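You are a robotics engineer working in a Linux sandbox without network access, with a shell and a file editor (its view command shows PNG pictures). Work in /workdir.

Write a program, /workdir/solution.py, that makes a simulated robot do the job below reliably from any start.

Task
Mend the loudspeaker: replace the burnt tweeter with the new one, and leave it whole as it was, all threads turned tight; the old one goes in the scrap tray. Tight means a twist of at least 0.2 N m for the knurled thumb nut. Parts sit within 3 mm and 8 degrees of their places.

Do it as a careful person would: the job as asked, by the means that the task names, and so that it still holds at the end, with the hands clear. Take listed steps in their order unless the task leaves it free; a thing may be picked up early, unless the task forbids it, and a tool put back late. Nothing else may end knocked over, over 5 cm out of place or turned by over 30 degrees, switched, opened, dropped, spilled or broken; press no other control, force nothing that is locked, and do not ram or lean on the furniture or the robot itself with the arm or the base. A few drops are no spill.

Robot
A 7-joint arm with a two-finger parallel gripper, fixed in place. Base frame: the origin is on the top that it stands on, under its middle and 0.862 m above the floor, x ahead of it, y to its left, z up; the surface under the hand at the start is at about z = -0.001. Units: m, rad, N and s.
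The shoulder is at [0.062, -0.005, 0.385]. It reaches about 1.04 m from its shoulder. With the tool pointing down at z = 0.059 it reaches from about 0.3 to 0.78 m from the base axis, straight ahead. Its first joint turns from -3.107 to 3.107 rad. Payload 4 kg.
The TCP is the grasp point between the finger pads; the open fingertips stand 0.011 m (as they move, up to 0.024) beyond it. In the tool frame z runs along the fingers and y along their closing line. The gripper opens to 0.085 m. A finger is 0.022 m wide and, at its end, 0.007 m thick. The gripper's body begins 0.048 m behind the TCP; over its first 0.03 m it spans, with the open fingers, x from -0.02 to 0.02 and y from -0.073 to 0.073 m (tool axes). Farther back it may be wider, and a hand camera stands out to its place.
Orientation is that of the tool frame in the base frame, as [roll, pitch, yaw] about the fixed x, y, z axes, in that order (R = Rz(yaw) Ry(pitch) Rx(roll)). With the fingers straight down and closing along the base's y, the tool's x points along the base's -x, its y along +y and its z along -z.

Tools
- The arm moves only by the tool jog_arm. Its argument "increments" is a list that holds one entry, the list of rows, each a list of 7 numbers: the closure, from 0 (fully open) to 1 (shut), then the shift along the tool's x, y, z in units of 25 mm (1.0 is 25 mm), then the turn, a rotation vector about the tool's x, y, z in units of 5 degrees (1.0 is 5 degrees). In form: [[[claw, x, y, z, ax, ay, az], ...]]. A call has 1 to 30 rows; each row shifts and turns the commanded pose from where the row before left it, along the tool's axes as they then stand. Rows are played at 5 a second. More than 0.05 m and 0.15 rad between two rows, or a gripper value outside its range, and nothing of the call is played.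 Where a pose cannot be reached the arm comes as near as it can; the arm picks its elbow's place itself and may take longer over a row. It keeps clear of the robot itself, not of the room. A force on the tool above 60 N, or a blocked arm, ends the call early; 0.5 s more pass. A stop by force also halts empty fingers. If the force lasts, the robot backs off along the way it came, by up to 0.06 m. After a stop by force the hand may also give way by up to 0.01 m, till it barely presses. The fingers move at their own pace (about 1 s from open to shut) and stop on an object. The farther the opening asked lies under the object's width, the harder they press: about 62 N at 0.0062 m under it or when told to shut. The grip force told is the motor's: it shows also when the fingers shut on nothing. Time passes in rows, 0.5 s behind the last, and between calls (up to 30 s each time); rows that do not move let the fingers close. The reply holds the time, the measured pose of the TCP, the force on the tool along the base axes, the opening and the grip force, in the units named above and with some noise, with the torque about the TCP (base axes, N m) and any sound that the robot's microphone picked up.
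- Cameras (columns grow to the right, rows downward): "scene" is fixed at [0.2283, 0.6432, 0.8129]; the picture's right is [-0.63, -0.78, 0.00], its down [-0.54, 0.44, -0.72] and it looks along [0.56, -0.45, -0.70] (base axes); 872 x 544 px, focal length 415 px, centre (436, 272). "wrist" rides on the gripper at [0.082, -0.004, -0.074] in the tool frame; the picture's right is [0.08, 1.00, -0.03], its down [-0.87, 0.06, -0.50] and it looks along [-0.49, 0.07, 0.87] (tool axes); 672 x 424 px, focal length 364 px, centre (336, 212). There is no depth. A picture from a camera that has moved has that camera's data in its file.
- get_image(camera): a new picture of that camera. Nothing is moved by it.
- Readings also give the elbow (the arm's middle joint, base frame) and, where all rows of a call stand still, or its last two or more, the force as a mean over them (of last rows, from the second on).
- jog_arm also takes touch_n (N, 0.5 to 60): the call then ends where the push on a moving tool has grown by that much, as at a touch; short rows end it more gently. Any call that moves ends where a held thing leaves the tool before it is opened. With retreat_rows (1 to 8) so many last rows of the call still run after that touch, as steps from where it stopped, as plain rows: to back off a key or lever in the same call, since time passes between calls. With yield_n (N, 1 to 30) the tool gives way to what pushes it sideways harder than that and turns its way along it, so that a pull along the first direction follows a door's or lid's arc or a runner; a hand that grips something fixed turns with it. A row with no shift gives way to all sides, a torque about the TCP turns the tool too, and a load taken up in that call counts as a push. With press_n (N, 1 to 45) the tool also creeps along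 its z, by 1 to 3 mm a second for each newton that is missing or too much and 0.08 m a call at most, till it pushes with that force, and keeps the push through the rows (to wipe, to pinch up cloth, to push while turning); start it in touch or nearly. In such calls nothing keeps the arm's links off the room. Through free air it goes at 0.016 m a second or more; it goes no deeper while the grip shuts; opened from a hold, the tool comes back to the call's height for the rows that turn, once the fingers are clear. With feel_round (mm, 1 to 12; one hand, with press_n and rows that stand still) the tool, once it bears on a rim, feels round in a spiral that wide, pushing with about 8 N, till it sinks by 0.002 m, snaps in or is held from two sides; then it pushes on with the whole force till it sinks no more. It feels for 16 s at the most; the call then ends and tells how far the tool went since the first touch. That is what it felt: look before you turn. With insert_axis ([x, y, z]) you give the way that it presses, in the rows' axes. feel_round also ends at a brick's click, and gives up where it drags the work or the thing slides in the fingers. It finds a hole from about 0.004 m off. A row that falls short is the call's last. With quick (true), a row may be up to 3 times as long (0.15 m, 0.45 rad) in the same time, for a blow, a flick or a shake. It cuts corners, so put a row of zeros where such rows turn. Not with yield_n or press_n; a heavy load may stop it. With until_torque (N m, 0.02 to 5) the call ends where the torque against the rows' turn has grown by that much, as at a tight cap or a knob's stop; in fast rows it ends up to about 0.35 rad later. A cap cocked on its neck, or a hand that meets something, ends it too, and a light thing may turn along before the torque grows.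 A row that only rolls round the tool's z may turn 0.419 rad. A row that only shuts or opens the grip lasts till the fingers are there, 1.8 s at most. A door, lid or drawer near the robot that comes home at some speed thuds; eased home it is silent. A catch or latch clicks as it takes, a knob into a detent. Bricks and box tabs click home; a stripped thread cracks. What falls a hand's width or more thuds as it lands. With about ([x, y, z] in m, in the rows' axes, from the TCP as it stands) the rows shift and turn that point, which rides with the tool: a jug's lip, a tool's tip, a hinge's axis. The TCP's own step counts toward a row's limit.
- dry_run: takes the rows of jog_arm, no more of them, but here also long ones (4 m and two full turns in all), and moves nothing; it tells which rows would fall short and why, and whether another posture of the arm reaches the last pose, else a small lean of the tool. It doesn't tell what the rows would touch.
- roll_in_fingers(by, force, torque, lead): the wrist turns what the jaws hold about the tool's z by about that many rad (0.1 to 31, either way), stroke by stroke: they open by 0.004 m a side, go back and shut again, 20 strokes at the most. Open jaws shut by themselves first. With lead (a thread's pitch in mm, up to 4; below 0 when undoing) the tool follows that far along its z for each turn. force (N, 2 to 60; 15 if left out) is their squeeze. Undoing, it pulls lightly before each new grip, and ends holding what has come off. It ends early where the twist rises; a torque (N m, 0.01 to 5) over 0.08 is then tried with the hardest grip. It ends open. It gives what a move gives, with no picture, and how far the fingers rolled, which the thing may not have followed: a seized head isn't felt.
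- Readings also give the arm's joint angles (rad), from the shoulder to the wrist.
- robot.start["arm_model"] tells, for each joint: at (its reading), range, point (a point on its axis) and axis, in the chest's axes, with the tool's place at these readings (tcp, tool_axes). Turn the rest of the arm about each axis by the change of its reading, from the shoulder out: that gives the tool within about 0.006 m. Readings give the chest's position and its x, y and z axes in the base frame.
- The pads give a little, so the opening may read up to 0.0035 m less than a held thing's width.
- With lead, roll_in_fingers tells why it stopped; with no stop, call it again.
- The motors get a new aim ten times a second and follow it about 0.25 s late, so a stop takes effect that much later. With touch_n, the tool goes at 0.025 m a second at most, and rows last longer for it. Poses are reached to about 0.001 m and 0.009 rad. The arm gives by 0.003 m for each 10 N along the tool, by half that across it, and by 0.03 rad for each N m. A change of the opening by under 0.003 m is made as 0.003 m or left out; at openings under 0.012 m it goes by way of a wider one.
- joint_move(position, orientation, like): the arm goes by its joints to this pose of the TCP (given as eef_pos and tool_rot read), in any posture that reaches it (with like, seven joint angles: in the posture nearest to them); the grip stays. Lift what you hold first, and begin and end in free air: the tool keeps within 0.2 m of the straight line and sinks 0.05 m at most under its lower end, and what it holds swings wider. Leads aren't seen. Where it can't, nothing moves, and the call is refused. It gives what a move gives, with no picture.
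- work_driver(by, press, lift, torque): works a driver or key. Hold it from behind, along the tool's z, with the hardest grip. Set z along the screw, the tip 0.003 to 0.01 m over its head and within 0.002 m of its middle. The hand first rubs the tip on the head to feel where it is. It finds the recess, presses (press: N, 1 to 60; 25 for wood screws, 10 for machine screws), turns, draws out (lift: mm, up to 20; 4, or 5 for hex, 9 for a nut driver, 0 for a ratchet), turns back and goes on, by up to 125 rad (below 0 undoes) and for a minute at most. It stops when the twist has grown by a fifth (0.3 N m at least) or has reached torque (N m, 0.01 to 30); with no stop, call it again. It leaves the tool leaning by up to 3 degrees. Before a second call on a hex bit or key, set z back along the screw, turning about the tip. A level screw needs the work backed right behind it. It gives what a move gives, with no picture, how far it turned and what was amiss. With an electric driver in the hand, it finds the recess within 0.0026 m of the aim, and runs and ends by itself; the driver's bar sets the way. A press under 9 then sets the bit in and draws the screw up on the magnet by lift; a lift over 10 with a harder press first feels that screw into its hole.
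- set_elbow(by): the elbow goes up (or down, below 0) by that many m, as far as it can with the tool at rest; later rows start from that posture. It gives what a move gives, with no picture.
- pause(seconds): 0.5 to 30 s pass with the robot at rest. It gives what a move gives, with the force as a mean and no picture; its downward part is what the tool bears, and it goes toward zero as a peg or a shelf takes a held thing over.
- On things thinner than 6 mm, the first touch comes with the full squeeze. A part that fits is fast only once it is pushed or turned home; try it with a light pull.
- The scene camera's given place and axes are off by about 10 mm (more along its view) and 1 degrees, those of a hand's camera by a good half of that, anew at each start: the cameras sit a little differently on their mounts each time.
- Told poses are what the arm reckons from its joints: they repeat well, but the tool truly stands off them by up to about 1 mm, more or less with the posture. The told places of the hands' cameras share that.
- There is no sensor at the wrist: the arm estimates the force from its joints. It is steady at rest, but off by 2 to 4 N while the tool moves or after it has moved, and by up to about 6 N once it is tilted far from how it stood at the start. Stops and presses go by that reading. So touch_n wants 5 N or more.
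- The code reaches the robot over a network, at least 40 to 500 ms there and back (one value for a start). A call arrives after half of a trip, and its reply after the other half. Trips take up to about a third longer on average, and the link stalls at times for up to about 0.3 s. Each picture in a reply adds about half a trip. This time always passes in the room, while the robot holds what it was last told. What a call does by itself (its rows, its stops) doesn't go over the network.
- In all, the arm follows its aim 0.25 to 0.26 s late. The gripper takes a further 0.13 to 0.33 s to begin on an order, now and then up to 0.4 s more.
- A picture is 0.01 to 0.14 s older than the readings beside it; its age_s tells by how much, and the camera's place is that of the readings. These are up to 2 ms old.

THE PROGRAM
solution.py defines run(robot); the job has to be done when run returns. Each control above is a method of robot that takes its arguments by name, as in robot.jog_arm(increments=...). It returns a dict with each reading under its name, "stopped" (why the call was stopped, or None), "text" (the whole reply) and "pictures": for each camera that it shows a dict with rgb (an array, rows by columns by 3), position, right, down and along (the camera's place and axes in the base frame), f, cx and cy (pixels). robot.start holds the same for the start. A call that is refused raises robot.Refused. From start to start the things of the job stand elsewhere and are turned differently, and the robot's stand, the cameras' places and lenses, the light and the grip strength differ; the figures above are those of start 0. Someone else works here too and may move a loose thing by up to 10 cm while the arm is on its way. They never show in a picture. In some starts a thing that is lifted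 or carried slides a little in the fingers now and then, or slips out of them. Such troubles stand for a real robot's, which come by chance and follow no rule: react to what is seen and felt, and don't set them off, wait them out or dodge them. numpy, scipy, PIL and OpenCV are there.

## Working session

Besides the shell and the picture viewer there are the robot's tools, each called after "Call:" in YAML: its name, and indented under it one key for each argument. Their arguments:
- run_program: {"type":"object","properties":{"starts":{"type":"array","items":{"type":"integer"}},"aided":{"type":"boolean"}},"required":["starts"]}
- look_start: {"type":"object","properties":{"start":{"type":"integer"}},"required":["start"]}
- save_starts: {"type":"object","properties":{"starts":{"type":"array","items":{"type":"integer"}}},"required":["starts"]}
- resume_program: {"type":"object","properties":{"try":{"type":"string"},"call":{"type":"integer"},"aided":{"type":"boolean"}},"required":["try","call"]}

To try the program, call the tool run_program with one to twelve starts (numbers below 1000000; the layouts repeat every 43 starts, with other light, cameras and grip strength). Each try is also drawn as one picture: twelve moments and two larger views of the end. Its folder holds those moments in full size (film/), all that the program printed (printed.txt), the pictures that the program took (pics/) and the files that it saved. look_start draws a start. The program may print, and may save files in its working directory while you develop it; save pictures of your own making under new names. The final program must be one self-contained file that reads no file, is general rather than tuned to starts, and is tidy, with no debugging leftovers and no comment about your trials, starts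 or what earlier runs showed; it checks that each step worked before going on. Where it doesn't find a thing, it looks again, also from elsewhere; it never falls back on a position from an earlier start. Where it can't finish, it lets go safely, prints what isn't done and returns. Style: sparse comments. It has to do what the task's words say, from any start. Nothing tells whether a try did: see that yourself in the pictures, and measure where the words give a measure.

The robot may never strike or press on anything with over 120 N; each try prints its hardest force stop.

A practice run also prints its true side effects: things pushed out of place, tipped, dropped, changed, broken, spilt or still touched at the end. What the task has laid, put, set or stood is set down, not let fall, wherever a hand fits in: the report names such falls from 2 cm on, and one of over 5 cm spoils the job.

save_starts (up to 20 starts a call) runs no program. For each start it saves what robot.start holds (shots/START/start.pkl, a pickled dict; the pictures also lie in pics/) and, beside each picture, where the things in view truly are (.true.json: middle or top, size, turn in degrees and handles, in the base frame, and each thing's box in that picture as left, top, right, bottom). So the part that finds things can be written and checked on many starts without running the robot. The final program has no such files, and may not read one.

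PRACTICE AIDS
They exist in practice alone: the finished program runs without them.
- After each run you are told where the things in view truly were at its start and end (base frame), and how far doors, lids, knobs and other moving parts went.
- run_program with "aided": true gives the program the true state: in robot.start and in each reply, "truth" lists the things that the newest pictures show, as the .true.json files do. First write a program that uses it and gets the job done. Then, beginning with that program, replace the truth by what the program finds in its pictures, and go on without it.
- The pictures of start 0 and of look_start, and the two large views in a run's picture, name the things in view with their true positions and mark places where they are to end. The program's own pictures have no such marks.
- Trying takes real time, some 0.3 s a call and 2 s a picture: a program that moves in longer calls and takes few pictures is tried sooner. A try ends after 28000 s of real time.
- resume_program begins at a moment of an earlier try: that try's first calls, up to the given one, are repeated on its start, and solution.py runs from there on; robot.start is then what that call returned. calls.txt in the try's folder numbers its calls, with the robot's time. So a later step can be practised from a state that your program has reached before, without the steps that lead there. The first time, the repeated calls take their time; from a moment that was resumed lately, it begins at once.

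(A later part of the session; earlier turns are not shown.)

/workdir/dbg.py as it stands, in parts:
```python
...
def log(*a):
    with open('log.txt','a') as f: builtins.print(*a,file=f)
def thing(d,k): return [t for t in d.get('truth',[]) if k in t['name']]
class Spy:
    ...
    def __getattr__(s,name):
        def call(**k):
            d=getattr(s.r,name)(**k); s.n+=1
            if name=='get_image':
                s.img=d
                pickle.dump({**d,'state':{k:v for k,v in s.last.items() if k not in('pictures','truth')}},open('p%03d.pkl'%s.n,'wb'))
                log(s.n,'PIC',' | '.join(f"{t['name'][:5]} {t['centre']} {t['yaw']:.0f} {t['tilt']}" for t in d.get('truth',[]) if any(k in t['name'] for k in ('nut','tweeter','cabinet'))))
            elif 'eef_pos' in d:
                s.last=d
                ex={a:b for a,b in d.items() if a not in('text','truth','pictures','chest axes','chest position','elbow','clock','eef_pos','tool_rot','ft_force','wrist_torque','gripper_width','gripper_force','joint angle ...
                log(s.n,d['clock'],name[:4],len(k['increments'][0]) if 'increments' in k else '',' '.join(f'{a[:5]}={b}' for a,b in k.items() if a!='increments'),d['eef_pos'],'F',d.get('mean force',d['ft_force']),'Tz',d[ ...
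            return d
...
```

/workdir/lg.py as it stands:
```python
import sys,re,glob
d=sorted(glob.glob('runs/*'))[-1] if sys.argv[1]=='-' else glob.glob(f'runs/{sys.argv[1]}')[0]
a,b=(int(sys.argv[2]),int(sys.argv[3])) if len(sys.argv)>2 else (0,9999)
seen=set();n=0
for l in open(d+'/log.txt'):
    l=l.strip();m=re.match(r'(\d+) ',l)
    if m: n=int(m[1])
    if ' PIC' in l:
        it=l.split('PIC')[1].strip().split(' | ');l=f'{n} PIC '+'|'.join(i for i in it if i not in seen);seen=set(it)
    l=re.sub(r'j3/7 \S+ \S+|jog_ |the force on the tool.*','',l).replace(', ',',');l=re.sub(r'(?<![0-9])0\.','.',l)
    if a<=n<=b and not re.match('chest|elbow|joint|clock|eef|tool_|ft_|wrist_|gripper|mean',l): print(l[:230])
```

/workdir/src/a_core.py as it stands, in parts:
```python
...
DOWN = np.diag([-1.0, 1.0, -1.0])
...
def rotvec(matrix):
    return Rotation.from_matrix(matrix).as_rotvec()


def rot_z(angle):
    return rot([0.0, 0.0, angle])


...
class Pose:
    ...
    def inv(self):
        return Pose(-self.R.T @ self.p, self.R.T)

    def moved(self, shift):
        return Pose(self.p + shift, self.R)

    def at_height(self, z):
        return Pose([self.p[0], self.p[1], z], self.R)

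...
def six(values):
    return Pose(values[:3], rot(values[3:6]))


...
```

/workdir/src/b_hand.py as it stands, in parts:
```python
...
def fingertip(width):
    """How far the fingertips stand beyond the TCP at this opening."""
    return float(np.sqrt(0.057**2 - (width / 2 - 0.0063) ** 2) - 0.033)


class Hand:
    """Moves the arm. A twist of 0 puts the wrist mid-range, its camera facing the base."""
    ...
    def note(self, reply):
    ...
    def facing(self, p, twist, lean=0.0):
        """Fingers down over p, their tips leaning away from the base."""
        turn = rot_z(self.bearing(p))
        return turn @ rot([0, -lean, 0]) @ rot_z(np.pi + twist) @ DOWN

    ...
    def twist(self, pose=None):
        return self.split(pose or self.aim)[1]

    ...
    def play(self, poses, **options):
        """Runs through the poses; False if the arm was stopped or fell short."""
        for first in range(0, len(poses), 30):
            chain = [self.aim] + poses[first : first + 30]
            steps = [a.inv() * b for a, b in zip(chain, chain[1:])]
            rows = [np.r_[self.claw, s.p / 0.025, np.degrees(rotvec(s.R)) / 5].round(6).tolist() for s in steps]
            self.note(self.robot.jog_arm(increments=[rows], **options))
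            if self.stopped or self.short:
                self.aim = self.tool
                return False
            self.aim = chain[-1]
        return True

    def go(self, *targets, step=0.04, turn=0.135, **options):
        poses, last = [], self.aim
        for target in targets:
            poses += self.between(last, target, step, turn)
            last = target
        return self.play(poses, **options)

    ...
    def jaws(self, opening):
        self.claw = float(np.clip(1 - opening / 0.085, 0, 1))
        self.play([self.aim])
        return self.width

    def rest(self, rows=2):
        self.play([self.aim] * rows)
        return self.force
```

Call:
run_program:
  starts: [0,1,2]
  aided: true

```text
start 0: the program ran to its end; ended at 188 s after 64 calls; force stops 0; side effects: ls nut1 was turned back after it was tightened; picture: runs/011_start0/film.png
truly, at the start (base frame, m): bookshelf loudspeaker cabinet middle [0.596, 0.007, 0.075], turned -172.0 degrees; new tweeter middle [0.356, 0.046, 0.026], turned -67.0 degrees; tweeter clamp bracket middle [0.528, -0.003, 0.126], turned -172.0 degrees; knurled thumb nut middle [0.521, 0.045, 0.137], turned -22.0 degrees; knurled thumb nut middle [0.535, -0.052, 0.137], turned -158.0 degrees; burnt tweeter middle [0.528, -0.003, 0.122], turned -172.0 degrees; scrap tray top [0.849, 0.001, 0.012], turned -75.0 degrees; power valve middle [0.451, -0.208, 0.032], turned -113.0 degrees; compact disc middle [0.594, -0.165, -0.001], turned -72.0 degrees; power valve middle [0.333, -0.158, 0.032], turned -85.0 degrees; repair board middle [0.614, 0.051, 0.003], turned -175.0 degrees; carbon record brush middle [0.742, -0.157, 0.018], turned 39.0 degrees; loudspeaker leaflet middle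 [0.695, -0.391, 0.158], turned -175.0 degrees; velvet record pad middle [0.719, -0.271, 0.018], turned -14.0 degrees; remote stop key middle [0.785, -0.186, 0.02], slid to -0.0 (shut 0.0, open 0.002); remote pause key middle [0.792, -0.203, 0.02], slid to -0.0 (shut 0.0, open 0.002)
truly, at the end (base frame, m): bookshelf loudspeaker cabinet middle [0.614, 0.002, 0.075], turned -174.0 degrees; new tweeter middle [0.356, 0.046, 0.026], turned -67.0 degrees; tweeter clamp bracket middle [0.546, -0.006, 0.126], turned -173.0 degrees; knurled thumb nut middle [0.541, 0.043, 0.137], turned 71.0 degrees; knurled thumb nut middle [0.552, -0.055, 0.137], turned -169.0 degrees; burnt tweeter middle [0.546, -0.006, 0.122], turned -174.0 degrees; scrap tray top [0.849, 0.001, 0.012], turned -75.0 degrees; repair board middle [0.614, 0.051, 0.003], turned -175.0 degrees; compact disc middle [0.594, -0.165, -0.001], turned -72.0 degrees; power valve middle [0.451, -0.208, 0.032], turned -113.0 degrees; power valve middle [0.333, -0.158, 0.032], turned -85.0 degrees; carbon record brush middle [0.742, -0.157, 0.018], turned 39.0 degrees; remote stop key middle [0.785, -0.186, 0.02], slid to -0.0 (shut 0.0, open 0.002); velvet record pad middle [0.719, -0.271, 0.018], turned -14.0 degrees; work bench middle drawer middle [0.555, -0.048, -0.14], slid to 0.0 (shut 0.0, open 0.387); remote pause key middle [0.792, -0.203, 0.02], slid to -0.0 (shut 0.0, open 0.002)
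truly, parts that move: remote stop key slides from 0 (shut) to 2 (open) mm: -0 at the start, -0 to -0 on the way, -0 at the end; remote pause key slides from 0 (shut) to 2 (open) mm: -0 at the start, -0 to -0 on the way, -0 at the end; work bench middle drawer slides from 0 (shut) to 387 (open) mm: 0 at the start, 0 to 0 on the way, 0 at the end

start 1: the program ran to its end; ended at 141 s after 44 calls; force stops 0; side effects: none; picture: runs/011_start1/film.png
truly, at the start (base frame, m): bookshelf loudspeaker cabinet middle [0.64, -0.186, 0.07], turned 167.0 degrees; new tweeter middle [0.455, -0.143, 0.022], turned 71.0 degrees; tweeter clamp bracket middle [0.572, -0.17, 0.12], turned 167.0 degrees; knurled thumb nut middle [0.583, -0.121, 0.131], turned -178.0 degrees; knurled thumb nut middle [0.561, -0.22, 0.131], turned 161.0 degrees; burnt tweeter middle [0.572, -0.17, 0.116], turned 167.0 degrees; scrap tray top [0.857, -0.237, 0.008], turned -20.0 degrees; valve tester test key middle [0.171, -0.341, 0.069], slid to -0.0 (shut 0.0, open 0.002); power valve middle [0.336, -0.286, 0.025], turned -133.0 degrees; power valve middle [0.405, -0.284, 0.025], turned -72.0 degrees; valve tester power switch middle [0.096, -0.326, 0.078], turned to -0.0 degrees (shut 0.0, open 36.0); valve tester middle [0.171, -0.386, 0.062], turned 167.0 degrees; power valve middle [0.449, -0.313, 0.025], turned -102.0 degrees
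truly, at the end (base frame, m): bookshelf loudspeaker cabinet middle [0.64, -0.186, 0.07], turned 167.0 degrees; new tweeter middle [0.455, -0.142, 0.022], turned 71.0 degrees; tweeter clamp bracket middle [0.573, -0.17, 0.12], turned 168.0 degrees; knurled thumb nut middle [0.561, -0.219, 0.13], turned -47.0 degrees; burnt tweeter middle [0.573, -0.17, 0.116], turned 168.0 degrees; scrap tray top [0.857, -0.237, 0.008], turned -20.0 degrees; repair board middle [0.646, -0.156, 0.0], turned 167.0 degrees; power valve middle [0.449, -0.313, 0.025], turned -102.0 degrees; compact disc middle [0.525, -0.321, -0.004], turned -46.0 degrees; power valve middle [0.405, -0.284, 0.025], turned -72.0 degrees; carbon record brush middle [0.672, -0.34, 0.014], turned -23.0 degrees; power valve middle [0.336, -0.286, 0.025], turned -133.0 degrees; remote stop key middle [0.731, -0.397, 0.015], slid to -0.0 (shut 0.0, open 0.002); remote pause key middle [0.733, -0.413, 0.015], slid to -0.0 (shut 0.0, open 0.002); remote next key middle [0.756, -0.394, 0.015], slid to -0.0 (shut 0.0, open 0.002); remote open key middle [0.735, -0.429, 0.015], slid to -0.0 (shut 0.0, open 0.002)
truly, parts that move: valve tester test key slides from 0 (shut) to 2 (open) mm: -0 at the start, -0 to -0 on the way, -0 at the end; valve tester power switch turns from 0 (shut) to 36 (open) degrees: -0 at the start, -0 to -0 on the way, -0 at the end; remote stop key slides from 0 (shut) to 2 (open) mm: -0 at the start, -0 to -0 on the way, -0 at the end; remote next key slides from 0 (shut) to 2 (open) mm: -0 at the start, -0 to -0 on the way, -0 at the end; work bench middle drawer slides from 0 (shut) to 345 (open) mm: 0 at the start, 0 to 0 on the way, 0 at the end; remote pause key slides from 0 (shut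) to 2 (open) mm: -0 at the start, -0 to -0 on the way, -0 at the end; remote open key slides from 0 (shut) to 2 (open) mm: -0 at the start, -0 to -0 on the way, -0 at the end

start 2: the program ran to its end; ended at 120 s after 45 calls; force stops 0; side effects: none; picture: runs/011_start2/film.png
truly, at the start (base frame, m): bookshelf loudspeaker cabinet middle [0.625, -0.129, 0.06], turned 179.0 degrees; new tweeter middle [0.364, -0.174, 0.016], turned 136.0 degrees; tweeter clamp bracket middle [0.563, -0.127, 0.106], turned 179.0 degrees; knurled thumb nut middle [0.565, -0.083, 0.117], turned 148.0 degrees; knurled thumb nut middle [0.562, -0.172, 0.116], turned 141.0 degrees; burnt tweeter middle [0.563, -0.127, 0.102], turned 179.0 degrees; scrap tray top [0.816, -0.284, 0.004], turned -19.0 degrees; power valve middle [0.4, -0.347, 0.022], turned -115.0 degrees; power valve middle [0.311, -0.327, 0.022], turned -103.0 degrees; power valve middle [0.288, -0.259, 0.022], turned -90.0 degrees; loudspeaker leaflet middle [0.565, -0.568, 0.134], turned 167.0 degrees; compact disc middle [0.513, -0.392, -0.008], turned -63.0 degrees; carbon record brush middle [0.609, -0.352, 0.006], turned 3.0 degrees; valve tester test key middle [0.134, -0.351, 0.066], slid to -0.0 (shut 0.0, open 0.002); velvet record pad middle [0.637, -0.481, 0.01], turned -3.0 degrees
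truly, at the end (base frame, m): bookshelf loudspeaker cabinet middle [0.625, -0.129, 0.06], turned 179.0 degrees; new tweeter middle [0.364, -0.174, 0.016], turned 136.0 degrees; tweeter clamp bracket middle [0.564, -0.127, 0.106], turned 179.0 degrees; knurled thumb nut middle [0.565, -0.083, 0.117], turned -74.0 degrees; knurled thumb nut middle [0.562, -0.172, 0.115], turned -16.0 degrees; burnt tweeter middle [0.564, -0.127, 0.102], turned 179.0 degrees; scrap tray top [0.816, -0.284, 0.004], turned -19.0 degrees; repair board middle [0.613, -0.167, -0.004], turned 167.0 degrees; carbon record brush middle [0.609, -0.352, 0.006], turned 3.0 degrees; power valve middle [0.4, -0.347, 0.022], turned -115.0 degrees; compact disc middle [0.513, -0.392, -0.008], turned -63.0 degrees; work bench middle drawer middle [0.537, -0.231, -0.133], slid to 0.0 (shut 0.0, open 0.347); power valve middle [0.288, -0.259, 0.022], turned -90.0 degrees; scrap tray middle [0.816, -0.284, 0.012], turned -19.0 degrees; power valve middle [0.311, -0.327, 0.022], turned -103.0 degrees; velvet record pad middle [0.637, -0.481, 0.01], turned -3.0 degrees
truly, parts that move: valve tester test key slides from 0 (shut) to 2 (open) mm: -0 at the start, -0 to -0 on the way, -0 at the end; remote stop key slides from 0 (shut) to 2 (open) mm: -0 at the start, -0 to -0 on the way, -0 at the end; work bench middle drawer slides from 0 (shut) to 347 (open) mm: 0 at the start, 0 to 0 on the way, 0 at the end; remote pause key slides from 0 (shut) to 2 (open) mm: -0 at the start, -0 to -0 on the way, -0 at the end
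```

```bash
cd /workdir && grep -E '^raw' runs/011_start0/log.txt; sed -i "s/.replace('0.','.')/;l=re.sub(r'(?<![0-9])0\\\\.','.',l)/" lg.py; python3 lg.py 011_start0 20 70; echo; python3 lg.py 011_start1 4 70 | grep -v '^[0-9]* [0-9.]* 1  '; echo;  python3 lg.py 011_start2 4 70 | grep -v '^[0-9]* [0-9.]* 1  '
```

```text
raw [0, 0, 0, 0.002, 0, 0, 0] 30 -> [ 0.0096 -0.0019  3.2   ] [0. 0. 0.]
raw [0, 0, 0, -0.002, 0, 0, 0] 30 -> [-0.1088 -0.1982 -2.8998] [0. 0. 0.]
raw [0, 0, 0, 0.004, 0, 0, 0] 30 -> [0.2094 0.198  3.0995] [0. 0. 0.]
raw [0, 0, 0, -0.004, 0, 0, 0] 30 -> [-0.3086  0.1019 -2.899 ] [0. 0. 0.]
raw [0, 0, 0, 0.008, 0, 0, 0] 30 -> [0.016  0.1969 5.3001] [0. 0. 0.]
raw [0, 0, 0, -0.008, 0, 0, 0] 30 -> [-0.116  -0.0968 -5.2997] [0. 0. 0.]
raw [0, 0, 0, 0.016, 0, 0, 0] 30 -> [ 0.535  -0.1072 11.6984] [0. 0. 0.]
raw [0, 0, 0, -0.016, 0, 0, 0] 30 -> [ -0.2352  -0.0929 -11.6994] [0. 0. 0.]
raw [0, 0.05, 0, 0.004, 0, 0, 0] 30 -> [35.6066  0.1777  2.0933] [0. 0. 0.]
raw [0, -0.05, 0, -0.004, 0, 0, 0] 30 -> [-35.9074  -0.6774  -2.2927] [0. 0. 0.]
raw [0, 0.05, 0, 0.016, 0, 0, 0] 30 -> [36.4351 -0.2285 11.6906] [0. 0. 0.]
raw [0, -0.05, 0, -0.016, 0, 0, 0] 30 -> [-36.3351   0.8285 -11.7906] [0. 0. 0.]
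raw [0, 0, 0, 0.004, 0, 0, 0.5] 30 -> [ 5.6117 -3.006   4.4814] [-0.4883 -0.5426 64.7418]
raw [0, 0, 0, -0.004, 0, 0, -0.5] 30 -> [ 0.3483  0.2201 -3.3986] [  0.0714  -0.2761 -74.493 ]
raw [0, 0, 0, 0.016, 0, 0, 0.5] 30 -> [ 0.1708  0.3399 12.2978] [ 0.4498  0.2047 74.7169]
raw [0, 0, 0, -0.016, 0, 0, -0.5] 30 -> [ -0.3598  -0.3344 -12.4004] [ -0.3274   0.1648 -75.0055]
raw [0, 0, 0, 0, 0, 0, 0.004] 30 -> [0.1009 0.0177 0.1988] [0.0057 0.1154 0.5154]
raw [0, 0, 0, 0, 0, 0, -0.004] 30 -> [0. 0. 0.] [-0.004  -0.0006 -0.401 ]
raw [0, 0, 0, 0, 0, 0, 0.016] 30 -> [ 0.3187 -0.046   0.5969] [0.0241 0.0038 2.4063]
raw [0, 0, 0, 0, 0, 0, -0.016] 30 -> [-0.013   0.0991 -0.    ] [ 0.3657 -0.4711 -2.5184]
20 132.2 30  [.5279,-.1061,.3559] F [-.4,-2.0,.2] Tz -.15 w .0853 .1 
raw [0,0,0,0,0,0,-.016] 30 -> [-.013   .0991 -.    ] [ .3657 -.4711 -2.5184]
21 133.0 1  [.5273,-.1063,.3888] F [2.5,-3.2,-2.5] Tz -.08 w .0853 .0 
22 139.6 30  [.4971,.0139,.3215] F [3.4,-1.6,.3] Tz -.17 w .036 .1 
23 141.4 6  [.4901,.0379,.3075] F [.7,-1.5,-1.7] Tz -.29 w .036 .1 
24 142.6 3  [.4923,.0376,.1878] F [1.3,-.5,-2.3] Tz -.06 w .036 .0 
25 144.5 6 touch=8 [.493,.0375,.1671] F [.0,-.6,.5] Tz -.11 w .036 .1  stopped in row 6: 
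26 145.9 1  [.4929,.0375,.1668] F [1.04,-.6,-.47] Tz -.04 w .0 50.2 
27 PIC books [.596,.007,.075] -172 0|new t [.356,.046,.026] -67 0|tweet [.528,-.003,.126] -172 0|knurl [.521,.045,.137] -20 0|knurl [.535,-.052,.137] -158 0|burnt [.528,-.003,.122] -172 0
28 152.8 30 until=.25 [.5129,.0434,.163] F [-8.1,-2.9,3.8] Tz -.29 w .0 49.5 
29 154.7 7 until=.25 [.5157,.0468,.1627] F [-1.0,-1.2,.6] Tz .01 w .0 49.8  stopped in row 6: the torque grew by the amount asked; the commanded p {'stopped in row 6': 'the torque grew by the amount asked; the commanded pose is no
[.14 .05 .01] -1.7929060282000076
30 155.9 3  [.5157,.0468,.1627] F [-.92,-1.39,.11] Tz .01 w .0 49.8 
[.13 .1  .01]
31 PIC books [.608,.005,.075] -173 0|tweet [.54,-.003,.126] -173 0|knurl [.534,.046,.137] 69 0|knurl [.546,-.052,.137] -159 0|burnt [.54,-.003,.122] -173 0
32 156.8 1  [.5156,.047,.1627] F [.4,-1.3,-.1] Tz .02 w .0 49.8 
tw -1.818362658314058 [.19 .18 .02]
33 157.7 1  [.5158,.0471,.1627] F [-.8,-.9,.4] Tz .06 w .0 49.6 
tw -1.8445275637065472 [.32 .16 .06]
34 PIC 
35 158.6 1  [.5158,.0472,.1627] F [-1.8,-.8,.3] Tz .04 w .0 50.3 
tw -1.8757522474950263 [.37 .05 .04]
36 159.4 1  [.5156,.0472,.1627] F [-2.4,.4,.4] Tz .02 w .0 49.8 
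tw -1.9087970368108196 [.18 .07 .02]
37 PIC 
38 160.4 1  [.5156,.0473,.1627] F [-2.4,1.6,.1] Tz -.02 w .0 49.6 
tw -1.9390096188086046 [ .01  .11 -.02]
39 161.2 1  [.5156,.0475,.1627] F [-.9,.2,.1] Tz -.03 w .0 49.7 
tw -1.9694401425112527 [ .17  .3  -.03]
40 PIC 
41 162.2 1  [.5155,.0476,.1627] F [-2.1,1.4,-.8] Tz -.02 w .0 49.6 
tw -2.0026798837596314 [ .1   .17 -.02]
42 163.0 1  [.5153,.0476,.1627] F [-.7,1.7,-.7] Tz -.03 w .0 49.4 
tw -2.0287343087221013 [ .18  .22 -.03]
43 PIC knurl [.534,.046,.137] 70 0
44 164.0 1  [.5153,.0477,.1627] F [-.8,1.1,.0] Tz -.06 w .0 49.9 
tw -2.0539417879008717 [ .16  .36 -.06]
45 164.8 1  [.5151,.048,.1627] F [-1.9,-.2,1.0] Tz -.04 w .0 49.7 
tw -2.0906475601991295 [ .35  .24 -.04]
46 PIC 
47 165.8 1  [.5151,.048,.1627] F [-1.6,1.0,2.9] Tz -.04 w .0 49.7 
tw -2.1146341895196654 [ .47  .24 -.04]
48 166.7 1  [.5149,.0481,.1627] F [-2.3,-.7,-1.0] Tz -.12 w .0 50.4 
tw -2.148911267993629 [ .54  .38 -.12]
49 PIC knurl [.534,.046,.137] 72 0
50 168.9 1  [.5125,.0501,.1608] F [-2.1,-.1,-2.2] Tz -.16 w .0403 .0 
[ .3   .29 -.16]
51 PIC books [.614,.002,.075] -174 0|tweet [.546,-.006,.126] -173 0|knurl [.541,.043,.137] 71 0|knurl [.552,-.055,.137] -160 0|burnt [.546,-.006,.122] -174 0
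52 170.0 2  [.5162,.0469,.2032] F [2.9,-.4,.7] Tz -.22 w .04 .1 
53 175.8 26  [.5365,-.0521,.2004] F [.6,-2.3,-.7] Tz -.24 w .036 .0 
54 176.6 1  [.5354,-.0525,.19] F [1.5,-.8,-.4] Tz -.13 w .036 .0 
55 178.6 6 touch=8 [.5361,-.052,.1678] F [.6,.3,1.1] Tz -.13 w .036 .0  stopped in row 6: 
56 180.2 1  [.5366,-.0521,.169] F [1.98,-.7,1.43] Tz -.13 w .0 49.9 
57 PIC knurl [.552,-.055,.137] -169 0
58 182.5 roll  by=3 lead=.8 torqu=.3 [.5365,-.0521,.169] F [.4,-.47,.65] Tz -.11 w .0 49.4  the jaws are shut,and hold nothing {'fingers rolled': .0,'strokes': 0}
59 PIC 
60 184.8 roll  by=3 lead=.8 torqu=.5 [.5366,-.0521,.169] F [-.1,-.44,-.41] Tz -.11 w .0 49.9  the jaws are shut,and hold nothing {'fingers rolled': .0,'strokes': 0}
61 PIC 
62 187.1 roll  by=3 lead=.8 torqu=.8 [.5366,-.0521,.169] F [-.03,-.41,-.4] Tz -.11 w .0 49.7  the jaws are shut,and hold nothing {'fingers rolled': .0,'strokes': 0}
63 PIC 
64 188.2 2  [.5361,-.0513,.2089] F [1.5,-.8,.5] Tz -.28 w .0 49.8 

4 11.0 3  [.5832,-.1216,.1805] F [-.2,.6,.8] Tz .16 w .0364 .0 
5 13.2 6 touch=8 [.5834,-.1214,.1503] F [-2.3,-.4,1.6] Tz .12 w .0364 .0 
7 PIC books [.64,-.186,.07] 167 0|new t [.455,-.143,.022] 71 0|tweet [.572,-.17,.12] 167 0|knurl [.583,-.121,.131] -178 0|knurl [.561,-.22,.131] 161 0|burnt [.572,-.17,.116] 167 0
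8 22.6 30 until=.25 [.5833,-.1216,.1504] F [.4,-1.0,.4] Tz .12 w .0264 70.6 
9 24.5 5 until=.25 [.5832,-.1217,.1504] F [-.9,-.7,1.4] Tz -.03 w .0264 71.0 
[-.04 -.05 -.03] -2.000456975780742
10 26.0 3  [.5832,-.1217,.1504] F [-.85,-.65,1.55] Tz -.02 w .0264 71.1 
[-.05 -.05 -.02]
11 PIC knurl [.583,-.121,.131] -18 0
tw -2.0284569757807422 [.05 .23 .08]
tw -2.0595027373196704 [ .19 -.09  .08]
14 PIC knurl [.583,-.121,.131] -21 0
tw -2.090502737319671 [ .28 -.02  .05]
tw -2.1175037373242125 [-.13 -.03  .1 ]
17 PIC knurl [.583,-.121,.131] -25 0
tw -2.1485037373242117 [.16 .16 .09]
tw -2.1805047373310504 [ .07 -.01  .11]
20 PIC knurl [.583,-.121,.131] -28 0
tw -2.2134569757807423 [-.08  .01  .02]
tw -2.2374569757807423 [.19 .05 .01]
23 PIC knurl [.583,-.121,.131] -32 0
tw -2.2704569757807422 [ .04 -.01  .17]
tw -2.304456975780742 [.52 .18 .05]
26 PIC knurl [.583,-.121,.131] -35 0
tw -2.326275662488119 [.57 .01 .03]
tw -2.3572862552442855 [ .18  .38 -.03]
29 PIC knurl [.583,-.121,.131] -38 0
[.23 .04 .07]
31 PIC new t [.455,-.142,.022] 71 0
32 47.5 2  [.5829,-.1216,.1913] F [-1.4,-1.5,-.9] Tz -.09 w .04 .0 
33 54.0 28  [.5609,-.2206,.1906] F [-1.8,1.1,.8] Tz .0 w .0368 .1 
35 57.1 6 touch=8 [.5612,-.2198,.1505] F [-1.7,.8,1.3] Tz .16 w .0368 .1 
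37 PIC new t [.455,-.143,.022] 71 0
38 69.0 roll  by=3 lead=.8 torqu=.3 [.5613,-.2194,.1507] F [-1.29,-.52,.77] Tz -.01 w .0392 .0   {'fingers rolled': 3.002,'strokes': 2}
39 PIC new t [.455,-.142,.022] 71 0|knurl [.561,-.22,.131] -10 0
40 88.6 roll  by=3 lead=.8 torqu=.5 [.5613,-.2196,.1502] F [-1.53,-.45,.49] Tz .0 w .0392 .0   {'fingers rolled': 3.002,'strokes': 3}
41 PIC knurl [.561,-.22,.131] 178 0
42 138.7 roll  by=3 lead=.8 torqu=.8 [.5612,-.2197,.1497] F [-.87,-.05,.1] Tz -.04 w .0392 .0   {'fingers rolled': 3.002,'strokes': 5}
43 PIC tweet [.573,-.17,.12] 168 0|knurl [.583,-.121,.131] -39 0|knurl [.561,-.219,.13] -47 0|burnt [.573,-.17,.116] 168 0
44 140.6 2  [.5613,-.2194,.1902] F [-1.3,-.6,-1.3] Tz -.03 w .0392 .0 

4 11.5 4  [.5648,-.0823,.1671] F [1.0,1.0,1.1] Tz .12 w .0339 .0 
5 13.6 6 touch=8 [.565,-.0827,.1373] F [.1,.5,3.2] Tz .06 w .0339 .0 
7 PIC books [.625,-.129,.06] 179 0|new t [.364,-.174,.016] 136 0|tweet [.563,-.127,.106] 179 0|knurl [.565,-.083,.117] 148 0|knurl [.562,-.172,.116] 141 0|burnt [.563,-.127,.102] 179 0
8 23.1 30 until=.25 [.5646,-.0834,.1374] F [-.6,-.4,1.7] Tz -.03 w .0238 64.8 
9 25.0 5 until=.25 [.5644,-.0831,.1373] F [-2.3,-.7,1.4] Tz -.04 w .0238 64.0 
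[-.26  .02 -.04] -2.000965503857852
10 26.6 3  [.5644,-.0831,.1373] F [-2.66,-.29,2.03] Tz -.03 w .0238 65.3 
[-.29  .08 -.03]
11 PIC tweet [.564,-.127,.106] 179 0|knurl [.565,-.083,.117] -53 0|burnt [.564,-.127,.102] 179 0
tw -2.0290012364974057 [-.46 -.42 -.12]
tw -2.057221050377908 [-.27  .17 -.04]
14 PIC knurl [.565,-.083,.117] -57 0
tw -2.0874111561224646 [-.58 -.12  .02]
tw -2.1161901625380404 [-.16 -.17 -.04]
17 PIC knurl [.565,-.083,.117] -60 0|knurl [.563,-.172,.116] 141 0
tw -2.148203347900668 [-.39 -.22 -.01]
tw -2.1762033479006675 [-.04 -.03 -.07]
20 PIC knurl [.565,-.083,.116] -63 0
tw -2.207390693533362 [.   .14 .05]
tw -2.239197755230637 [-.25  .   -.04]
23 PIC knurl [.565,-.083,.116] -67 0
tw -2.265390693533362 [-.31  .27  .  ]
tw -2.296396286203393 [-.18  .19 -.09]
26 PIC knurl [.565,-.083,.116] -70 0
tw -2.326396286203393 [-.11  .15 -.09]
tw -2.356396286203393 [-.33 -.04  .08]
29 PIC knurl [.565,-.083,.116] -74 0
[-.3  -.05  .07]
31 PIC 
32 48.2 2  [.5651,-.0829,.1782] F [-.5,1.0,2.1] Tz .06 w .0398 .0 
33 54.7 28  [.5628,-.1719,.178] F [1.8,1.7,1.8] Tz .01 w .0335 .1 
35 58.0 6 touch=8 [.5623,-.1711,.1376] F [.2,2.6,2.6] Tz .15 w .0335 .0 
37 PIC 
38 70.1 roll  by=3 lead=.8 torqu=.3 [.5628,-.1708,.1378] F [.15,.25,3.27] Tz -.08 w .0347 .1   {'fingers rolled': 3.002,'strokes': 2}
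39 PIC knurl [.562,-.172,.116] -32 0
40 89.2 roll  by=3 lead=.8 torqu=.5 [.5627,-.1712,.1373] F [-.91,.31,2.93] Tz .06 w .0339 .1   {'fingers rolled': 3.002,'strokes': 3}
41 PIC tweet [.564,-.127,.106] 179 1|knurl [.562,-.172,.115] 156 0
42 107.8 roll  by=3 lead=.8 torqu=.8 [.5622,-.1715,.1369] F [.38,.61,1.65] Tz .0 w .0351 .1   {'fingers rolled': 3.002,'strokes': 2}
43 PIC knurl [.565,-.083,.117] -74 0|knurl [.562,-.172,.115] -16 0
44 115.5 30  [.5623,-.1709,.1635] F [.9,1.0,2.2] Tz .06 w .0351 .0 
45 119.8 17  [.5618,-.1715,.1792] F [1.3,1.0,2.6] Tz .04 w .0351 .0 
```

```bash
cd /workdir && cat > exp4.py <<'EOF'

def run(robot):
    robot=Spy(robot); S=robot.start; h=Hand(robot)
    def snap(): return robot.get_image(camera='wrist')
    def raw(row,n,**k):
        a=h.tool;h.note(robot.jog_arm(increments=[[row]*n],**k));d=a.inv()*h.tool;log('raw',row,n,'->',d.p*1000,np.degrees(rotvec(d.R)),h.tool.p-a.p)
    c=thing(S,'cabinet')[0];s=c['size'][0]/.24;k=c['size'][2]/.133;zb=c['foot_top_z'][0]
    h.go(h.aim.at_height(.39))
    if abs(S['eef_pos'][0]-.534)<.0002:
        h.go(Pose(h.aim.p,rot_z(np.pi/4)@DOWN))
        for u in (.0024,.0058,.0064):
            raw([0,u,0,0,0,0,0],30);raw([0,u,0,0,0,0,0],30);raw([0,-u,0,0,0,0,0],30);raw([0,-u,0,0,0,0,0],30)
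        log(h.reply['text'])
    N=thing(S,'nut')
    for i,n in enumerate(N+N[:1]):
        p=np.r_[n['centre'][:2],zb+.11*k+.0155*k+fingertip(.026)];T=lambda t,dz=0:Pose(p+[0,0,dz],h.facing(p,t))
        h.claw=1-(.026*s+.012)/.085
        h.go(T(2,.04 if i else .15));h.go(T(2,.03));h.aim=h.tool;h.go(T(2),step=.005,touch_n=8);h.jaws(0);snap()
        if i==0:
            for j in range(8):
                if not h.go(T(-2),turn=.14,until_torque=.3): break
                h.jaws(.026*s+.008);h.go(T(2),turn=.41);h.jaws(0)
            log(h.torque,h.twist(h.tool));h.rest(3);log(h.torque);snap()
            for j in range(16):
                h.play([h.aim*Pose(R=rot_z(.03))]);log('tw',h.twist(h.tool),h.torque,h.force)
                if j%2: snap()
            h.jaws(.04);log(h.torque);snap()
        elif i==1:
            for tq in (.3,.5,.8):
                h.note(robot.roll_in_fingers(by=1.5,lead=.8,torque=tq));h.aim=h.tool;h.claw=1-h.width/.085;log(h.stopped);snap()
        h.go(h.aim.moved([0,0,.04]))
        if i==1: break
EOF
cat src/a_core.py src/b_hand.py src/c_fit.py dbg.py exp4.py > solution.py
```

```text
(no output)
```

Call:
run_program:
  starts: [0,2]
  aided: true

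```text
start 0: the program ran to its end; ended at 161 s after 66 calls; force stops 0; side effects: none; picture: runs/012_start0/film.png
truly, at the start (base frame, m): bookshelf loudspeaker cabinet middle [0.596, 0.007, 0.075], turned -172.0 degrees; new tweeter middle [0.356, 0.046, 0.026], turned -67.0 degrees; tweeter clamp bracket middle [0.528, -0.003, 0.126], turned -172.0 degrees; knurled thumb nut middle [0.521, 0.045, 0.137], turned -22.0 degrees; knurled thumb nut middle [0.535, -0.052, 0.137], turned -158.0 degrees; burnt tweeter middle [0.528, -0.003, 0.122], turned -172.0 degrees; scrap tray top [0.849, 0.001, 0.012], turned -75.0 degrees; power valve middle [0.451, -0.208, 0.032], turned -113.0 degrees; compact disc middle [0.594, -0.165, -0.001], turned -72.0 degrees; power valve middle [0.333, -0.158, 0.032], turned -85.0 degrees; repair board middle [0.614, 0.051, 0.003], turned -175.0 degrees; carbon record brush middle [0.742, -0.157, 0.018], turned 39.0 degrees; loudspeaker leaflet middle [0.695, -0.391, 0.158], turned -175.0 degrees; velvet record pad middle [0.719, -0.271, 0.018], turned -14.0 degrees; remote stop key middle [0.785, -0.186, 0.02], slid to -0.0 (shut 0.0, open 0.002); remote pause key middle [0.792, -0.203, 0.02], slid to -0.0 (shut 0.0, open 0.002)
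truly, at the end (base frame, m): bookshelf loudspeaker cabinet middle [0.596, 0.007, 0.075], turned -172.0 degrees; new tweeter middle [0.356, 0.046, 0.026], turned -67.0 degrees; tweeter clamp bracket middle [0.527, -0.003, 0.125], turned -172.0 degrees; knurled thumb nut middle [0.521, 0.046, 0.136], turned 10.0 degrees; knurled thumb nut middle [0.535, -0.052, 0.137], turned -53.0 degrees; burnt tweeter middle [0.528, -0.003, 0.122], turned -172.0 degrees; scrap tray top [0.849, 0.001, 0.012], turned -75.0 degrees; repair board middle [0.614, 0.051, 0.003], turned -175.0 degrees; compact disc middle [0.594, -0.165, -0.001], turned -72.0 degrees; power valve middle [0.451, -0.208, 0.032], turned -113.0 degrees; power valve middle [0.333, -0.158, 0.032], turned -85.0 degrees; carbon record brush middle [0.742, -0.157, 0.018], turned 39.0 degrees; remote stop key middle [0.785, -0.186, 0.02], slid to -0.0 (shut 0.0, open 0.002); velvet record pad middle [0.719, -0.271, 0.018], turned -14.0 degrees; work bench middle drawer middle [0.555, -0.048, -0.14], slid to 0.0 (shut 0.0, open 0.387); remote pause key middle [0.792, -0.203, 0.02], slid to -0.0 (shut 0.0, open 0.002)
truly, parts that move: remote stop key slides from 0 (shut) to 2 (open) mm: -0 at the start, -0 to -0 on the way, -0 at the end; remote pause key slides from 0 (shut) to 2 (open) mm: -0 at the start, -0 to -0 on the way, -0 at the end; work bench middle drawer slides from 0 (shut) to 387 (open) mm: 0 at the start, 0 to 0 on the way, 0 at the end; remote next key slides from 0 (shut) to 2 (open) mm: -0 at the start, -0 to -0 on the way, -0 at the end

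start 2: the program ran to its end; ended at 145 s after 62 calls; force stops 0; side effects: none; picture: runs/012_start2/film.png
truly, at the start (base frame, m): bookshelf loudspeaker cabinet middle [0.625, -0.129, 0.06], turned 179.0 degrees; new tweeter middle [0.364, -0.174, 0.016], turned 136.0 degrees; tweeter clamp bracket middle [0.563, -0.127, 0.106], turned 179.0 degrees; knurled thumb nut middle [0.565, -0.083, 0.117], turned 148.0 degrees; knurled thumb nut middle [0.562, -0.172, 0.116], turned 141.0 degrees; burnt tweeter middle [0.563, -0.127, 0.102], turned 179.0 degrees; scrap tray top [0.816, -0.284, 0.004], turned -19.0 degrees; power valve middle [0.4, -0.347, 0.022], turned -115.0 degrees; power valve middle [0.311, -0.327, 0.022], turned -103.0 degrees; power valve middle [0.288, -0.259, 0.022], turned -90.0 degrees; loudspeaker leaflet middle [0.565, -0.568, 0.134], turned 167.0 degrees; compact disc middle [0.513, -0.392, -0.008], turned -63.0 degrees; carbon record brush middle [0.609, -0.352, 0.006], turned 3.0 degrees; valve tester test key middle [0.134, -0.351, 0.066], slid to -0.0 (shut 0.0, open 0.002); velvet record pad middle [0.637, -0.481, 0.01], turned -3.0 degrees
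truly, at the end (base frame, m): bookshelf loudspeaker cabinet middle [0.626, -0.129, 0.06], turned 178.0 degrees; new tweeter middle [0.364, -0.174, 0.016], turned 136.0 degrees; tweeter clamp bracket middle [0.563, -0.127, 0.105], turned 178.0 degrees; knurled thumb nut middle [0.565, -0.083, 0.115], turned -67.0 degrees; knurled thumb nut middle [0.563, -0.172, 0.116], turned -116.0 degrees; burnt tweeter middle [0.564, -0.127, 0.102], turned 178.0 degrees; scrap tray top [0.816, -0.284, 0.004], turned -19.0 degrees; repair board middle [0.613, -0.167, -0.004], turned 167.0 degrees; carbon record brush middle [0.609, -0.352, 0.006], turned 3.0 degrees; power valve middle [0.4, -0.347, 0.022], turned -115.0 degrees; compact disc middle [0.513, -0.392, -0.008], turned -63.0 degrees; work bench middle drawer middle [0.537, -0.231, -0.133], slid to 0.0 (shut 0.0, open 0.347); scrap tray middle [0.816, -0.284, 0.012], turned -19.0 degrees; power valve middle [0.288, -0.259, 0.022], turned -90.0 degrees; remote next key middle [0.723, -0.408, 0.012], slid to -0.0 (shut 0.0, open 0.002); power valve middle [0.311, -0.327, 0.022], turned -103.0 degrees
truly, parts that move: valve tester test key slides from 0 (shut) to 2 (open) mm: -0 at the start, -0 to -0 on the way, -0 at the end; remote stop key slides from 0 (shut) to 2 (open) mm: -0 at the start, -0 to -0 on the way, -0 at the end; remote next key slides from 0 (shut) to 2 (open) mm: -0 at the start, -0 to -0 on the way, -0 at the end; work bench middle drawer slides from 0 (shut) to 347 (open) mm: 0 at the start, 0 to 0 on the way, 0 at the end
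```

```bash
cd /workdir && grep -E '^raw' runs/012_start0/log.txt; python3 lg.py 012_start0 14 90 | grep -v '^[0-9]* [0-9.]* 1  '| cut -c1-190; echo;  python3 lg.py 012_start2 4 90 | grep -v '^[0-9]* [0-9.]* 1  ' | cut -c1-190
```

```text
raw [0, 0.0024, 0, 0, 0, 0, 0] 30 -> [2.6894 0.1416 0.5893] [-0.0575  0.1147 -0.0572] [-0.002  -0.0018 -0.0006]
raw [0, 0.0024, 0, 0, 0, 0, 0] 30 -> [ 3.464   0.2168 -0.3066] [0. 0. 0.] [-0.0026 -0.0023  0.0003]
raw [0, -0.0024, 0, 0, 0, 0, 0] 30 -> [-2.9002  0.2093 -0.3939] [0. 0. 0.] [0.0019 0.0022 0.0004]
raw [0, -0.0024, 0, 0, 0, 0, 0] 30 -> [-2.9691 -0.2867  0.2055] [0. 0. 0.] [ 0.0023  0.0019 -0.0002]
raw [0, 0.0058, 0, 0, 0, 0, 0] 30 -> [2.6168 0.2146 0.3951] [0. 0. 0.] [-0.002  -0.0017 -0.0004]
raw [0, 0.0058, 0, 0, 0, 0, 0] 30 -> [ 3.0408 -0.3498 -0.1066] [0. 0. 0.] [-0.0019 -0.0024  0.0001]
raw [0, -0.0058, 0, 0, 0, 0, 0] 30 -> [-3.2524  0.2785  0.3069] [0. 0. 0.] [ 0.0021  0.0025 -0.0003]
raw [0, -0.0058, 0, 0, 0, 0, 0] 30 -> [-2.8992  0.2085  0.1061] [0. 0. 0.] [ 0.0019  0.0022 -0.0001]
raw [0, 0.0064, 0, 0, 0, 0, 0] 30 -> [ 6.1518 -0.3459 -0.2129] [0. 0. 0.] [-0.0041 -0.0046  0.0002]
raw [0, 0.0064, 0, 0, 0, 0, 0] 30 -> [ 6.222   0.2905 -0.112 ] [0. 0. 0.] [-0.0046 -0.0042  0.0001]
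raw [0, -0.0064, 0, 0, 0, 0, 0] 30 -> [-5.7273 -0.0777  0.1113] [0. 0. 0.] [ 0.0041  0.004  -0.0001]
raw [0, -0.0064, 0, 0, 0, 0, 0] 30 -> [-6.576   0.0627  0.1133] [0. 0. 0.] [ 0.0046  0.0047 -0.0001]
14 81.9 30  [.5338,-.1035,.3895] F [.8,-.5,-.5] Tz -.11 w .0853 .1 
raw [0,-.0064,0,0,0,0,0] 30 -> [-6.576   .0627  .1133] [. . .] [ .0046  .0047 -.0001]
15 88.5 30  [.5215,.0313,.3145] F [1.2,-1.8,-.3] Tz -.16 w .0387 .0 
16 89.7 3  [.5204,.0448,.3076] F [1.8,.3,.2] Tz -.16 w .0387 .1 
17 90.9 3  [.52,.0449,.1873] F [-1.1,-2.6,1.9] Tz -.17 w .0387 .1 
18 92.7 6 touch=8 [.5217,.0456,.1576] F [.3,-1.4,-1.8] Tz -.04 w .0387 .1 
20 PIC books [.596,.007,.075] -172 0|new t [.356,.046,.026] -67 0|tweet [.528,-.003,.126] -172 0|knurl [.521,.045,.137] -22 0|knurl [.535,-.052,.137] -158 0|burnt [.528,-.003,.122] -172 0
21 101.0 29 until=.3 [.5219,.0461,.1575] F [.8,.3,-1.3] Tz -.06 w .026 62.0 
23 105.8 10  [.5223,.0449,.1579] F [.7,-1.1,-.9] Tz -.19 w .0344 .1 
25 110.9 29 until=.3 [.5211,.0451,.1575] F [.6,-1.6,.7] Tz -.06 w .026 61.4  stopped in row 10: the torque grew by the amount asked; the commanded  {'stopped in row 10': 'the torque grew by 
[ .05  .22 -.06] .7099317873805528
26 112.1 3  [.5211,.045,.1575] F [1.48,-1.09,.37] Tz -.02 w .026 61.6 
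[ .07  .34 -.02]
27 PIC tweet [.528,-.003,.126] -171 1|knurl [.521,.045,.136] 36 0|burnt [.528,-.003,.122] -171 0
tw .6831434421755276 [.3  .37 .05] [ 2.6 -2.2  .5]
tw .6551434421755271 [.29 .41 .08] [ 2.9 -1.9 -.7]
30 PIC knurl [.521,.045,.136] 33 0
tw .6201241562655904 [.27 .21 .04] [ 1.6 -1.5  .2]
tw .5921241562655908 [.36 .3  .05] [ 1.5 -1.9 -.4]
33 PIC knurl [.521,.045,.136] 29 0
tw .5609092704324752 [ .19  .55 -.02] [ 3.3 -.5 -.9]
tw .5329108630869328 [.25 .35 .02] [ 1.5 -1.2 -1.4]
36 PIC knurl [.521,.045,.136] 26 0
tw .4978899297988999 [.46 .57 .07] [ 3.  -2.  -.9]
tw .4738907261271246 [.45 .41 .04] [ 1.7 -2.6 -1.4]
39 PIC knurl [.521,.045,.136] 23 0
tw .44565331549385334 [.3  .53 .01] [ 2.4 -1.6 -1.4]
tw .4126509448756721 [.22 .22 .03] [ 1.  -1.2  .9]
42 PIC knurl [.521,.045,.136] 19 0
tw .3836534448809381 [ .44  .31 -.08] [ 1.4 -1.8  1.8]
tw .35165094487567217 [ .13  .   -.01] [ .  -.6  .2]
45 PIC knurl [.521,.045,.136] 15 0
tw .3234359855575146 [ .12  .25 -.02] [ .3  .1 -.1]
tw .29024359647789844 [.37 .32 .02] [ 2.5 -1.5  1.1]
48 PIC knurl [.521,.045,.136] 12 0
tw .2622209242665843 [ .36  .24 -.01] [ .7 -1.   .4]
tw .2352219242672371 [ .2  -.01  .09] [-.4 -1.5 -.2]
51 PIC knurl [.521,.046,.136] 9 0
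[ .23  .   -.04]
53 PIC 
54 129.2 2  [.5207,.0454,.1975] F [-.6,-1.5,-1.8] Tz -.06 w .0403 .0 
55 132.3 12  [.5347,-.0523,.1973] F [.2,-2.4,-.5] Tz -.27 w .0375 .1 
57 134.9 6 touch=8 [.5355,-.053,.1579] F [2.2,-.3,1.2] Tz -.18 w .0375 .0 
59 PIC 
60 144.3 roll  by=1.5 lead=.8 torqu=.3 [.5355,-.0527,.1582] F [-.18,-.45,-.57] Tz -.17 w .0387 .1   {'fingers rolled': 1.501,'strokes': 2}
None
61 PIC tweet [.527,-.003,.126] -172 1|knurl [.521,.046,.136] 10 0|knurl [.535,-.052,.137] 117 0|burnt [.528,-.003,.122] -172 0
62 152.2 roll  by=1.5 lead=.8 torqu=.5 [.5356,-.0509,.1582] F [2.35,-1.16,.17] Tz -.15 w .0387 .1   {'fingers rolled': 1.501,'strokes': 2}
None
63 PIC tweet [.527,-.003,.126] -172 0|knurl [.521,.045,.136] 10 0|knurl [.535,-.052,.137] 32 0
64 160.1 roll  by=1.5 lead=.8 torqu=.8 [.5367,-.0513,.158] F [.46,-.87,-.38] Tz -.15 w .0387 .0   {'fingers rolled': 1.501,'strokes': 2}
None
65 PIC tweet [.527,-.003,.125] -172 0|knurl [.521,.046,.136] 10 0|knurl [.535,-.052,.137] -53 0
66 161.3 2  [.5369,-.0514,.1987] F [2.1,-2.8,-1.8] Tz -.19 w .0387 .1 

4 11.9 4  [.565,-.0829,.1659] F [1.1,.1,3.9] Tz .01 w .0359 .1 
5 14.1 6 touch=8 [.565,-.0831,.137] F [-.5,.8,3.0] Tz .02 w .0359 .1 
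7 PIC books [.625,-.129,.06] 179 0|new t [.364,-.174,.016] 136 0|tweet [.563,-.127,.106] 179 0|knurl [.565,-.083,.117] 147 0|knurl [.562,-.172,.116] 141 0|burnt [.563,-.127,.102] 179 0
8 23.5 29 until=.3 [.5649,-.0824,.1369] F [-4.9,.5,4.5] Tz -.09 w .023 65.0 
10 29.1 10  [.5656,-.0835,.1376] F [1.1,.8,2.6] Tz -.07 w .032 .2 
12 43.2 29 until=.3 [.565,-.0823,.1365] F [.2,4.4,2.1] Tz .04 w .023 64.6 
14 49.1 10  [.5648,-.0828,.1372] F [.5,.1,1.7] Tz -.14 w .032 .1 
16 58.3 29 until=.3 [.5654,-.0827,.1368] F [.0,1.4,3.4] Tz .03 w .0238 64.6 
18 64.5 10  [.5649,-.0834,.1373] F [-.9,.3,2.0] Tz .0 w .032 .1 
20 74.1 29 until=.3 [.5649,-.0829,.1369] F [-1.6,2.4,1.9] Tz .02 w .0238 64.8  stopped in row 29: the torque grew by the amount asked; the commanded  {'stopped in row 29': 'the torque grew b
[-.32 -.12  .02] -1.911528601118761
21 75.6 3  [.565,-.0829,.1369] F [-1.69,1.68,2.1] Tz .04 w .0238 64.4 
[-.37 -.14  .04]
22 PIC books [.626,-.129,.06] 179 0|tweet [.564,-.128,.106] 179 1|knurl [.565,-.083,.115] -44 0|knurl [.563,-.172,.116] 140 0|burnt [.564,-.128,.102] 179 0
tw -1.9305587002493079 [-.1  -.12  .25] [-.9  .9  3.2]
tw -1.9595602002693289 [-.32  .26  .16] [1.4 1.  2.5]
25 PIC tweet [.564,-.127,.106] 179 1|knurl [.565,-.083,.115] -47 0
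tw -1.9895564039182851 [-.18  .18  .13] [1.1 .2 2.4]
tw -2.0195544038957203 [-.34  .27  .04] [1.9 1.1 1.4]
28 PIC tweet [.563,-.127,.106] 179 1|knurl [.565,-.083,.115] -50 0
tw -2.0467443770972835 [-.18  .11  .06] [.6 .4 1.2]
tw -2.0807471734329974 [-.13 -.01  .15] [-.9  .   2.6]
31 PIC knurl [.565,-.083,.115] -53 0
tw -2.1087461734261597 [ .03 -.09  .15] [-1.  -.8  1.7]
tw -2.139749173455563 [-.1  -.29  .19] [-1.2 -1.   2.1]
34 PIC knurl [.565,-.083,.115] -56 0|burnt [.564,-.127,.102] 179 0
tw -2.16975017347229 [-.31 -.1   .21] [-1.   .   1.7]
tw -2.2007574699038375 [-.22  .09  .16] [.4 .9 1.7]
37 PIC knurl [.565,-.083,.115] -59 0
tw -2.2269658445826273 [-.37 -.22  .14] [-.5  1.4  2. ]
tw -2.2609683446950264 [-.54 -.14  .13] [-.8  2.7  3.1]
40 PIC books [.626,-.129,.06] 178 0|knurl [.565,-.083,.115] -63 0|knurl [.563,-.172,.116] 139 0
tw -2.2869959385941856 [-.56 -.27  .11] [-1.2  1.5  3.4]
tw -2.322016952520075 [-.1  -.31  .2 ] [-2.6  .5  2.6]
43 PIC knurl [.565,-.083,.115] -66 0
tw -2.3480204527337603 [-.25 -.28  .09] [-2.7  .4  3. ]
tw -2.3762026176648408 [-.56 -.3   .25] [-1.7  1.4  2.7]
46 PIC knurl [.565,-.083,.115] -69 0
[-.17 -.18  .05]
48 PIC 
49 102.9 2  [.5651,-.0827,.1771] F [1.4,1.2,1.4] Tz .02 w .0402 .1 
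50 109.8 30  [.5622,-.1669,.1767] F [.7,1.3,1.2] Tz .08 w .0359 .1 
51 111.3 2  [.5621,-.172,.1772] F [1.5,2.8,1.3] Tz .01 w .0359 .1 
53 115.0 7 touch=8 [.5623,-.1721,.1361] F [-.4,.7,3.6] Tz .08 w .0359 .1 
55 PIC 
56 125.6 roll  by=1.5 lead=.8 torqu=.3 [.5621,-.1717,.1366] F [-.54,1.54,2.42] Tz -.04 w .0347 .1   {'fingers rolled': 1.501,'strokes': 2}
None
57 PIC tweet [.563,-.127,.106] 178 1|knurl [.563,-.172,.116] 54 0|burnt [.564,-.127,.102] 178 0
58 134.3 roll  by=1.5 lead=.8 torqu=.5 [.5626,-.1712,.1366] F [1.13,-.31,.98] Tz .04 w .0351 .1   {'fingers rolled': 1.501,'strokes': 2}
None
59 PIC tweet [.563,-.127,.106] 178 0|knurl [.563,-.172,.116] -31 0
60 143.0 roll  by=1.5 lead=.8 torqu=.8 [.5636,-.1721,.1362] F [-.46,.3,1.84] Tz -.02 w .0351 .1   {'fingers rolled': 1.501,'strokes': 2}
None
61 PIC tweet [.563,-.127,.105] 178 0|knurl [.565,-.083,.115] -67 0|knurl [.563,-.172,.116] -116 0
62 145.0 2  [.5638,-.1717,.1766] F [.6,.8,1.3] Tz -.06 w .0351 .1 
```

```bash
cd /workdir && python3 - <<'EOF'
s=open('src/b_hand.py').read()
a=s.index("        for first in range(0, len(poses), 30):");b=s.index("        return True\n\n    def go")
s=s[:a]+'''        for first in range(0, len(poses), 30):
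            rows, aim = [], self.aim
            for pose in poses[first : first + 30]:
                step = aim.inv() * pose
                # The controller keeps four decimals of each step.
                step = np.r_[step.p, rotvec(step.R)].round(4)
                rows.append([self.claw, *(step[:3] / 0.025).tolist(), *(np.degrees(step[3:]) / 5).tolist()])
                aim = aim * six(step)
            self.note(self.robot.jog_arm(increments=[rows], **options))
            if self.stopped or self.short:
                self.aim = self.tool
                return False
            self.aim = aim
'''+s[b:]
open('src/b_hand.py','w').write(s)
s=open('dbg.py').read()
s=s.replace("ex={a:b for a,b in d.items() if a not in(","ex={a:b for a,b in d.items() if not a.startswith('stopped') and a not in(")
open('dbg.py','w').write(s)
EOF
cat > exp4.py <<'EOF'

def run(robot):
    robot=Spy(robot); S=robot.start; h=Hand(robot)
    def snap(): return robot.get_image(camera='wrist')
    c=thing(S,'cabinet')[0];s=c['size'][0]/.24;k=c['size'][2]/.133;zb=c['foot_top_z'][0]
    h.go(h.aim.at_height(.39))
    var=0 if abs(c['centre'][0]-.596)<.001 else 2 if abs(c['centre'][0]-.625)<.001 else 1
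    N=thing(S,'nut')
    for i,n in enumerate(N+N[:1]):
        p=np.r_[n['centre'][:2],zb+.11*k+.0150*k+fingertip(.026)];T=lambda t,dz=0:Pose(p+[0,0,dz],h.facing(p,t))
        h.claw=1-(.026*s+.012)/.085
        h.go(T(2,.04 if i else .15));h.go(T(2,.03));h.go(T(2),step=.005,touch_n=8);h.jaws(0);snap()
        if var==0:
            for j in range(8):
                ok=h.go(T(-2),turn=.14,until_torque=.6);snap()
                if not ok: break
                h.jaws(.026*s+.008);h.go(T(2),turn=.41);h.jaws(0)
        else:
            h.note(robot.roll_in_fingers(by=31,lead=.8,torque=.3 if var==2 else .45));h.aim=h.tool;h.claw=1-h.width/.085;log(h.stopped);snap()
            h.jaws(.036);h.go(T(1),turn=.41);h.jaws(0)
        h.rest(3);log(h.torque)
        for j in range(8):
            h.play([h.aim*Pose(R=rot_z(.03))]);log('tw',round(h.twist(h.tool),3),h.torque,h.force)
        snap();h.jaws(.04);log(h.torque);snap()
        h.go(h.aim.moved([0,0,.04]))
EOF
cat src/a_core.py src/b_hand.py src/c_fit.py dbg.py exp4.py > solution.py
```

```text
(no output)
```

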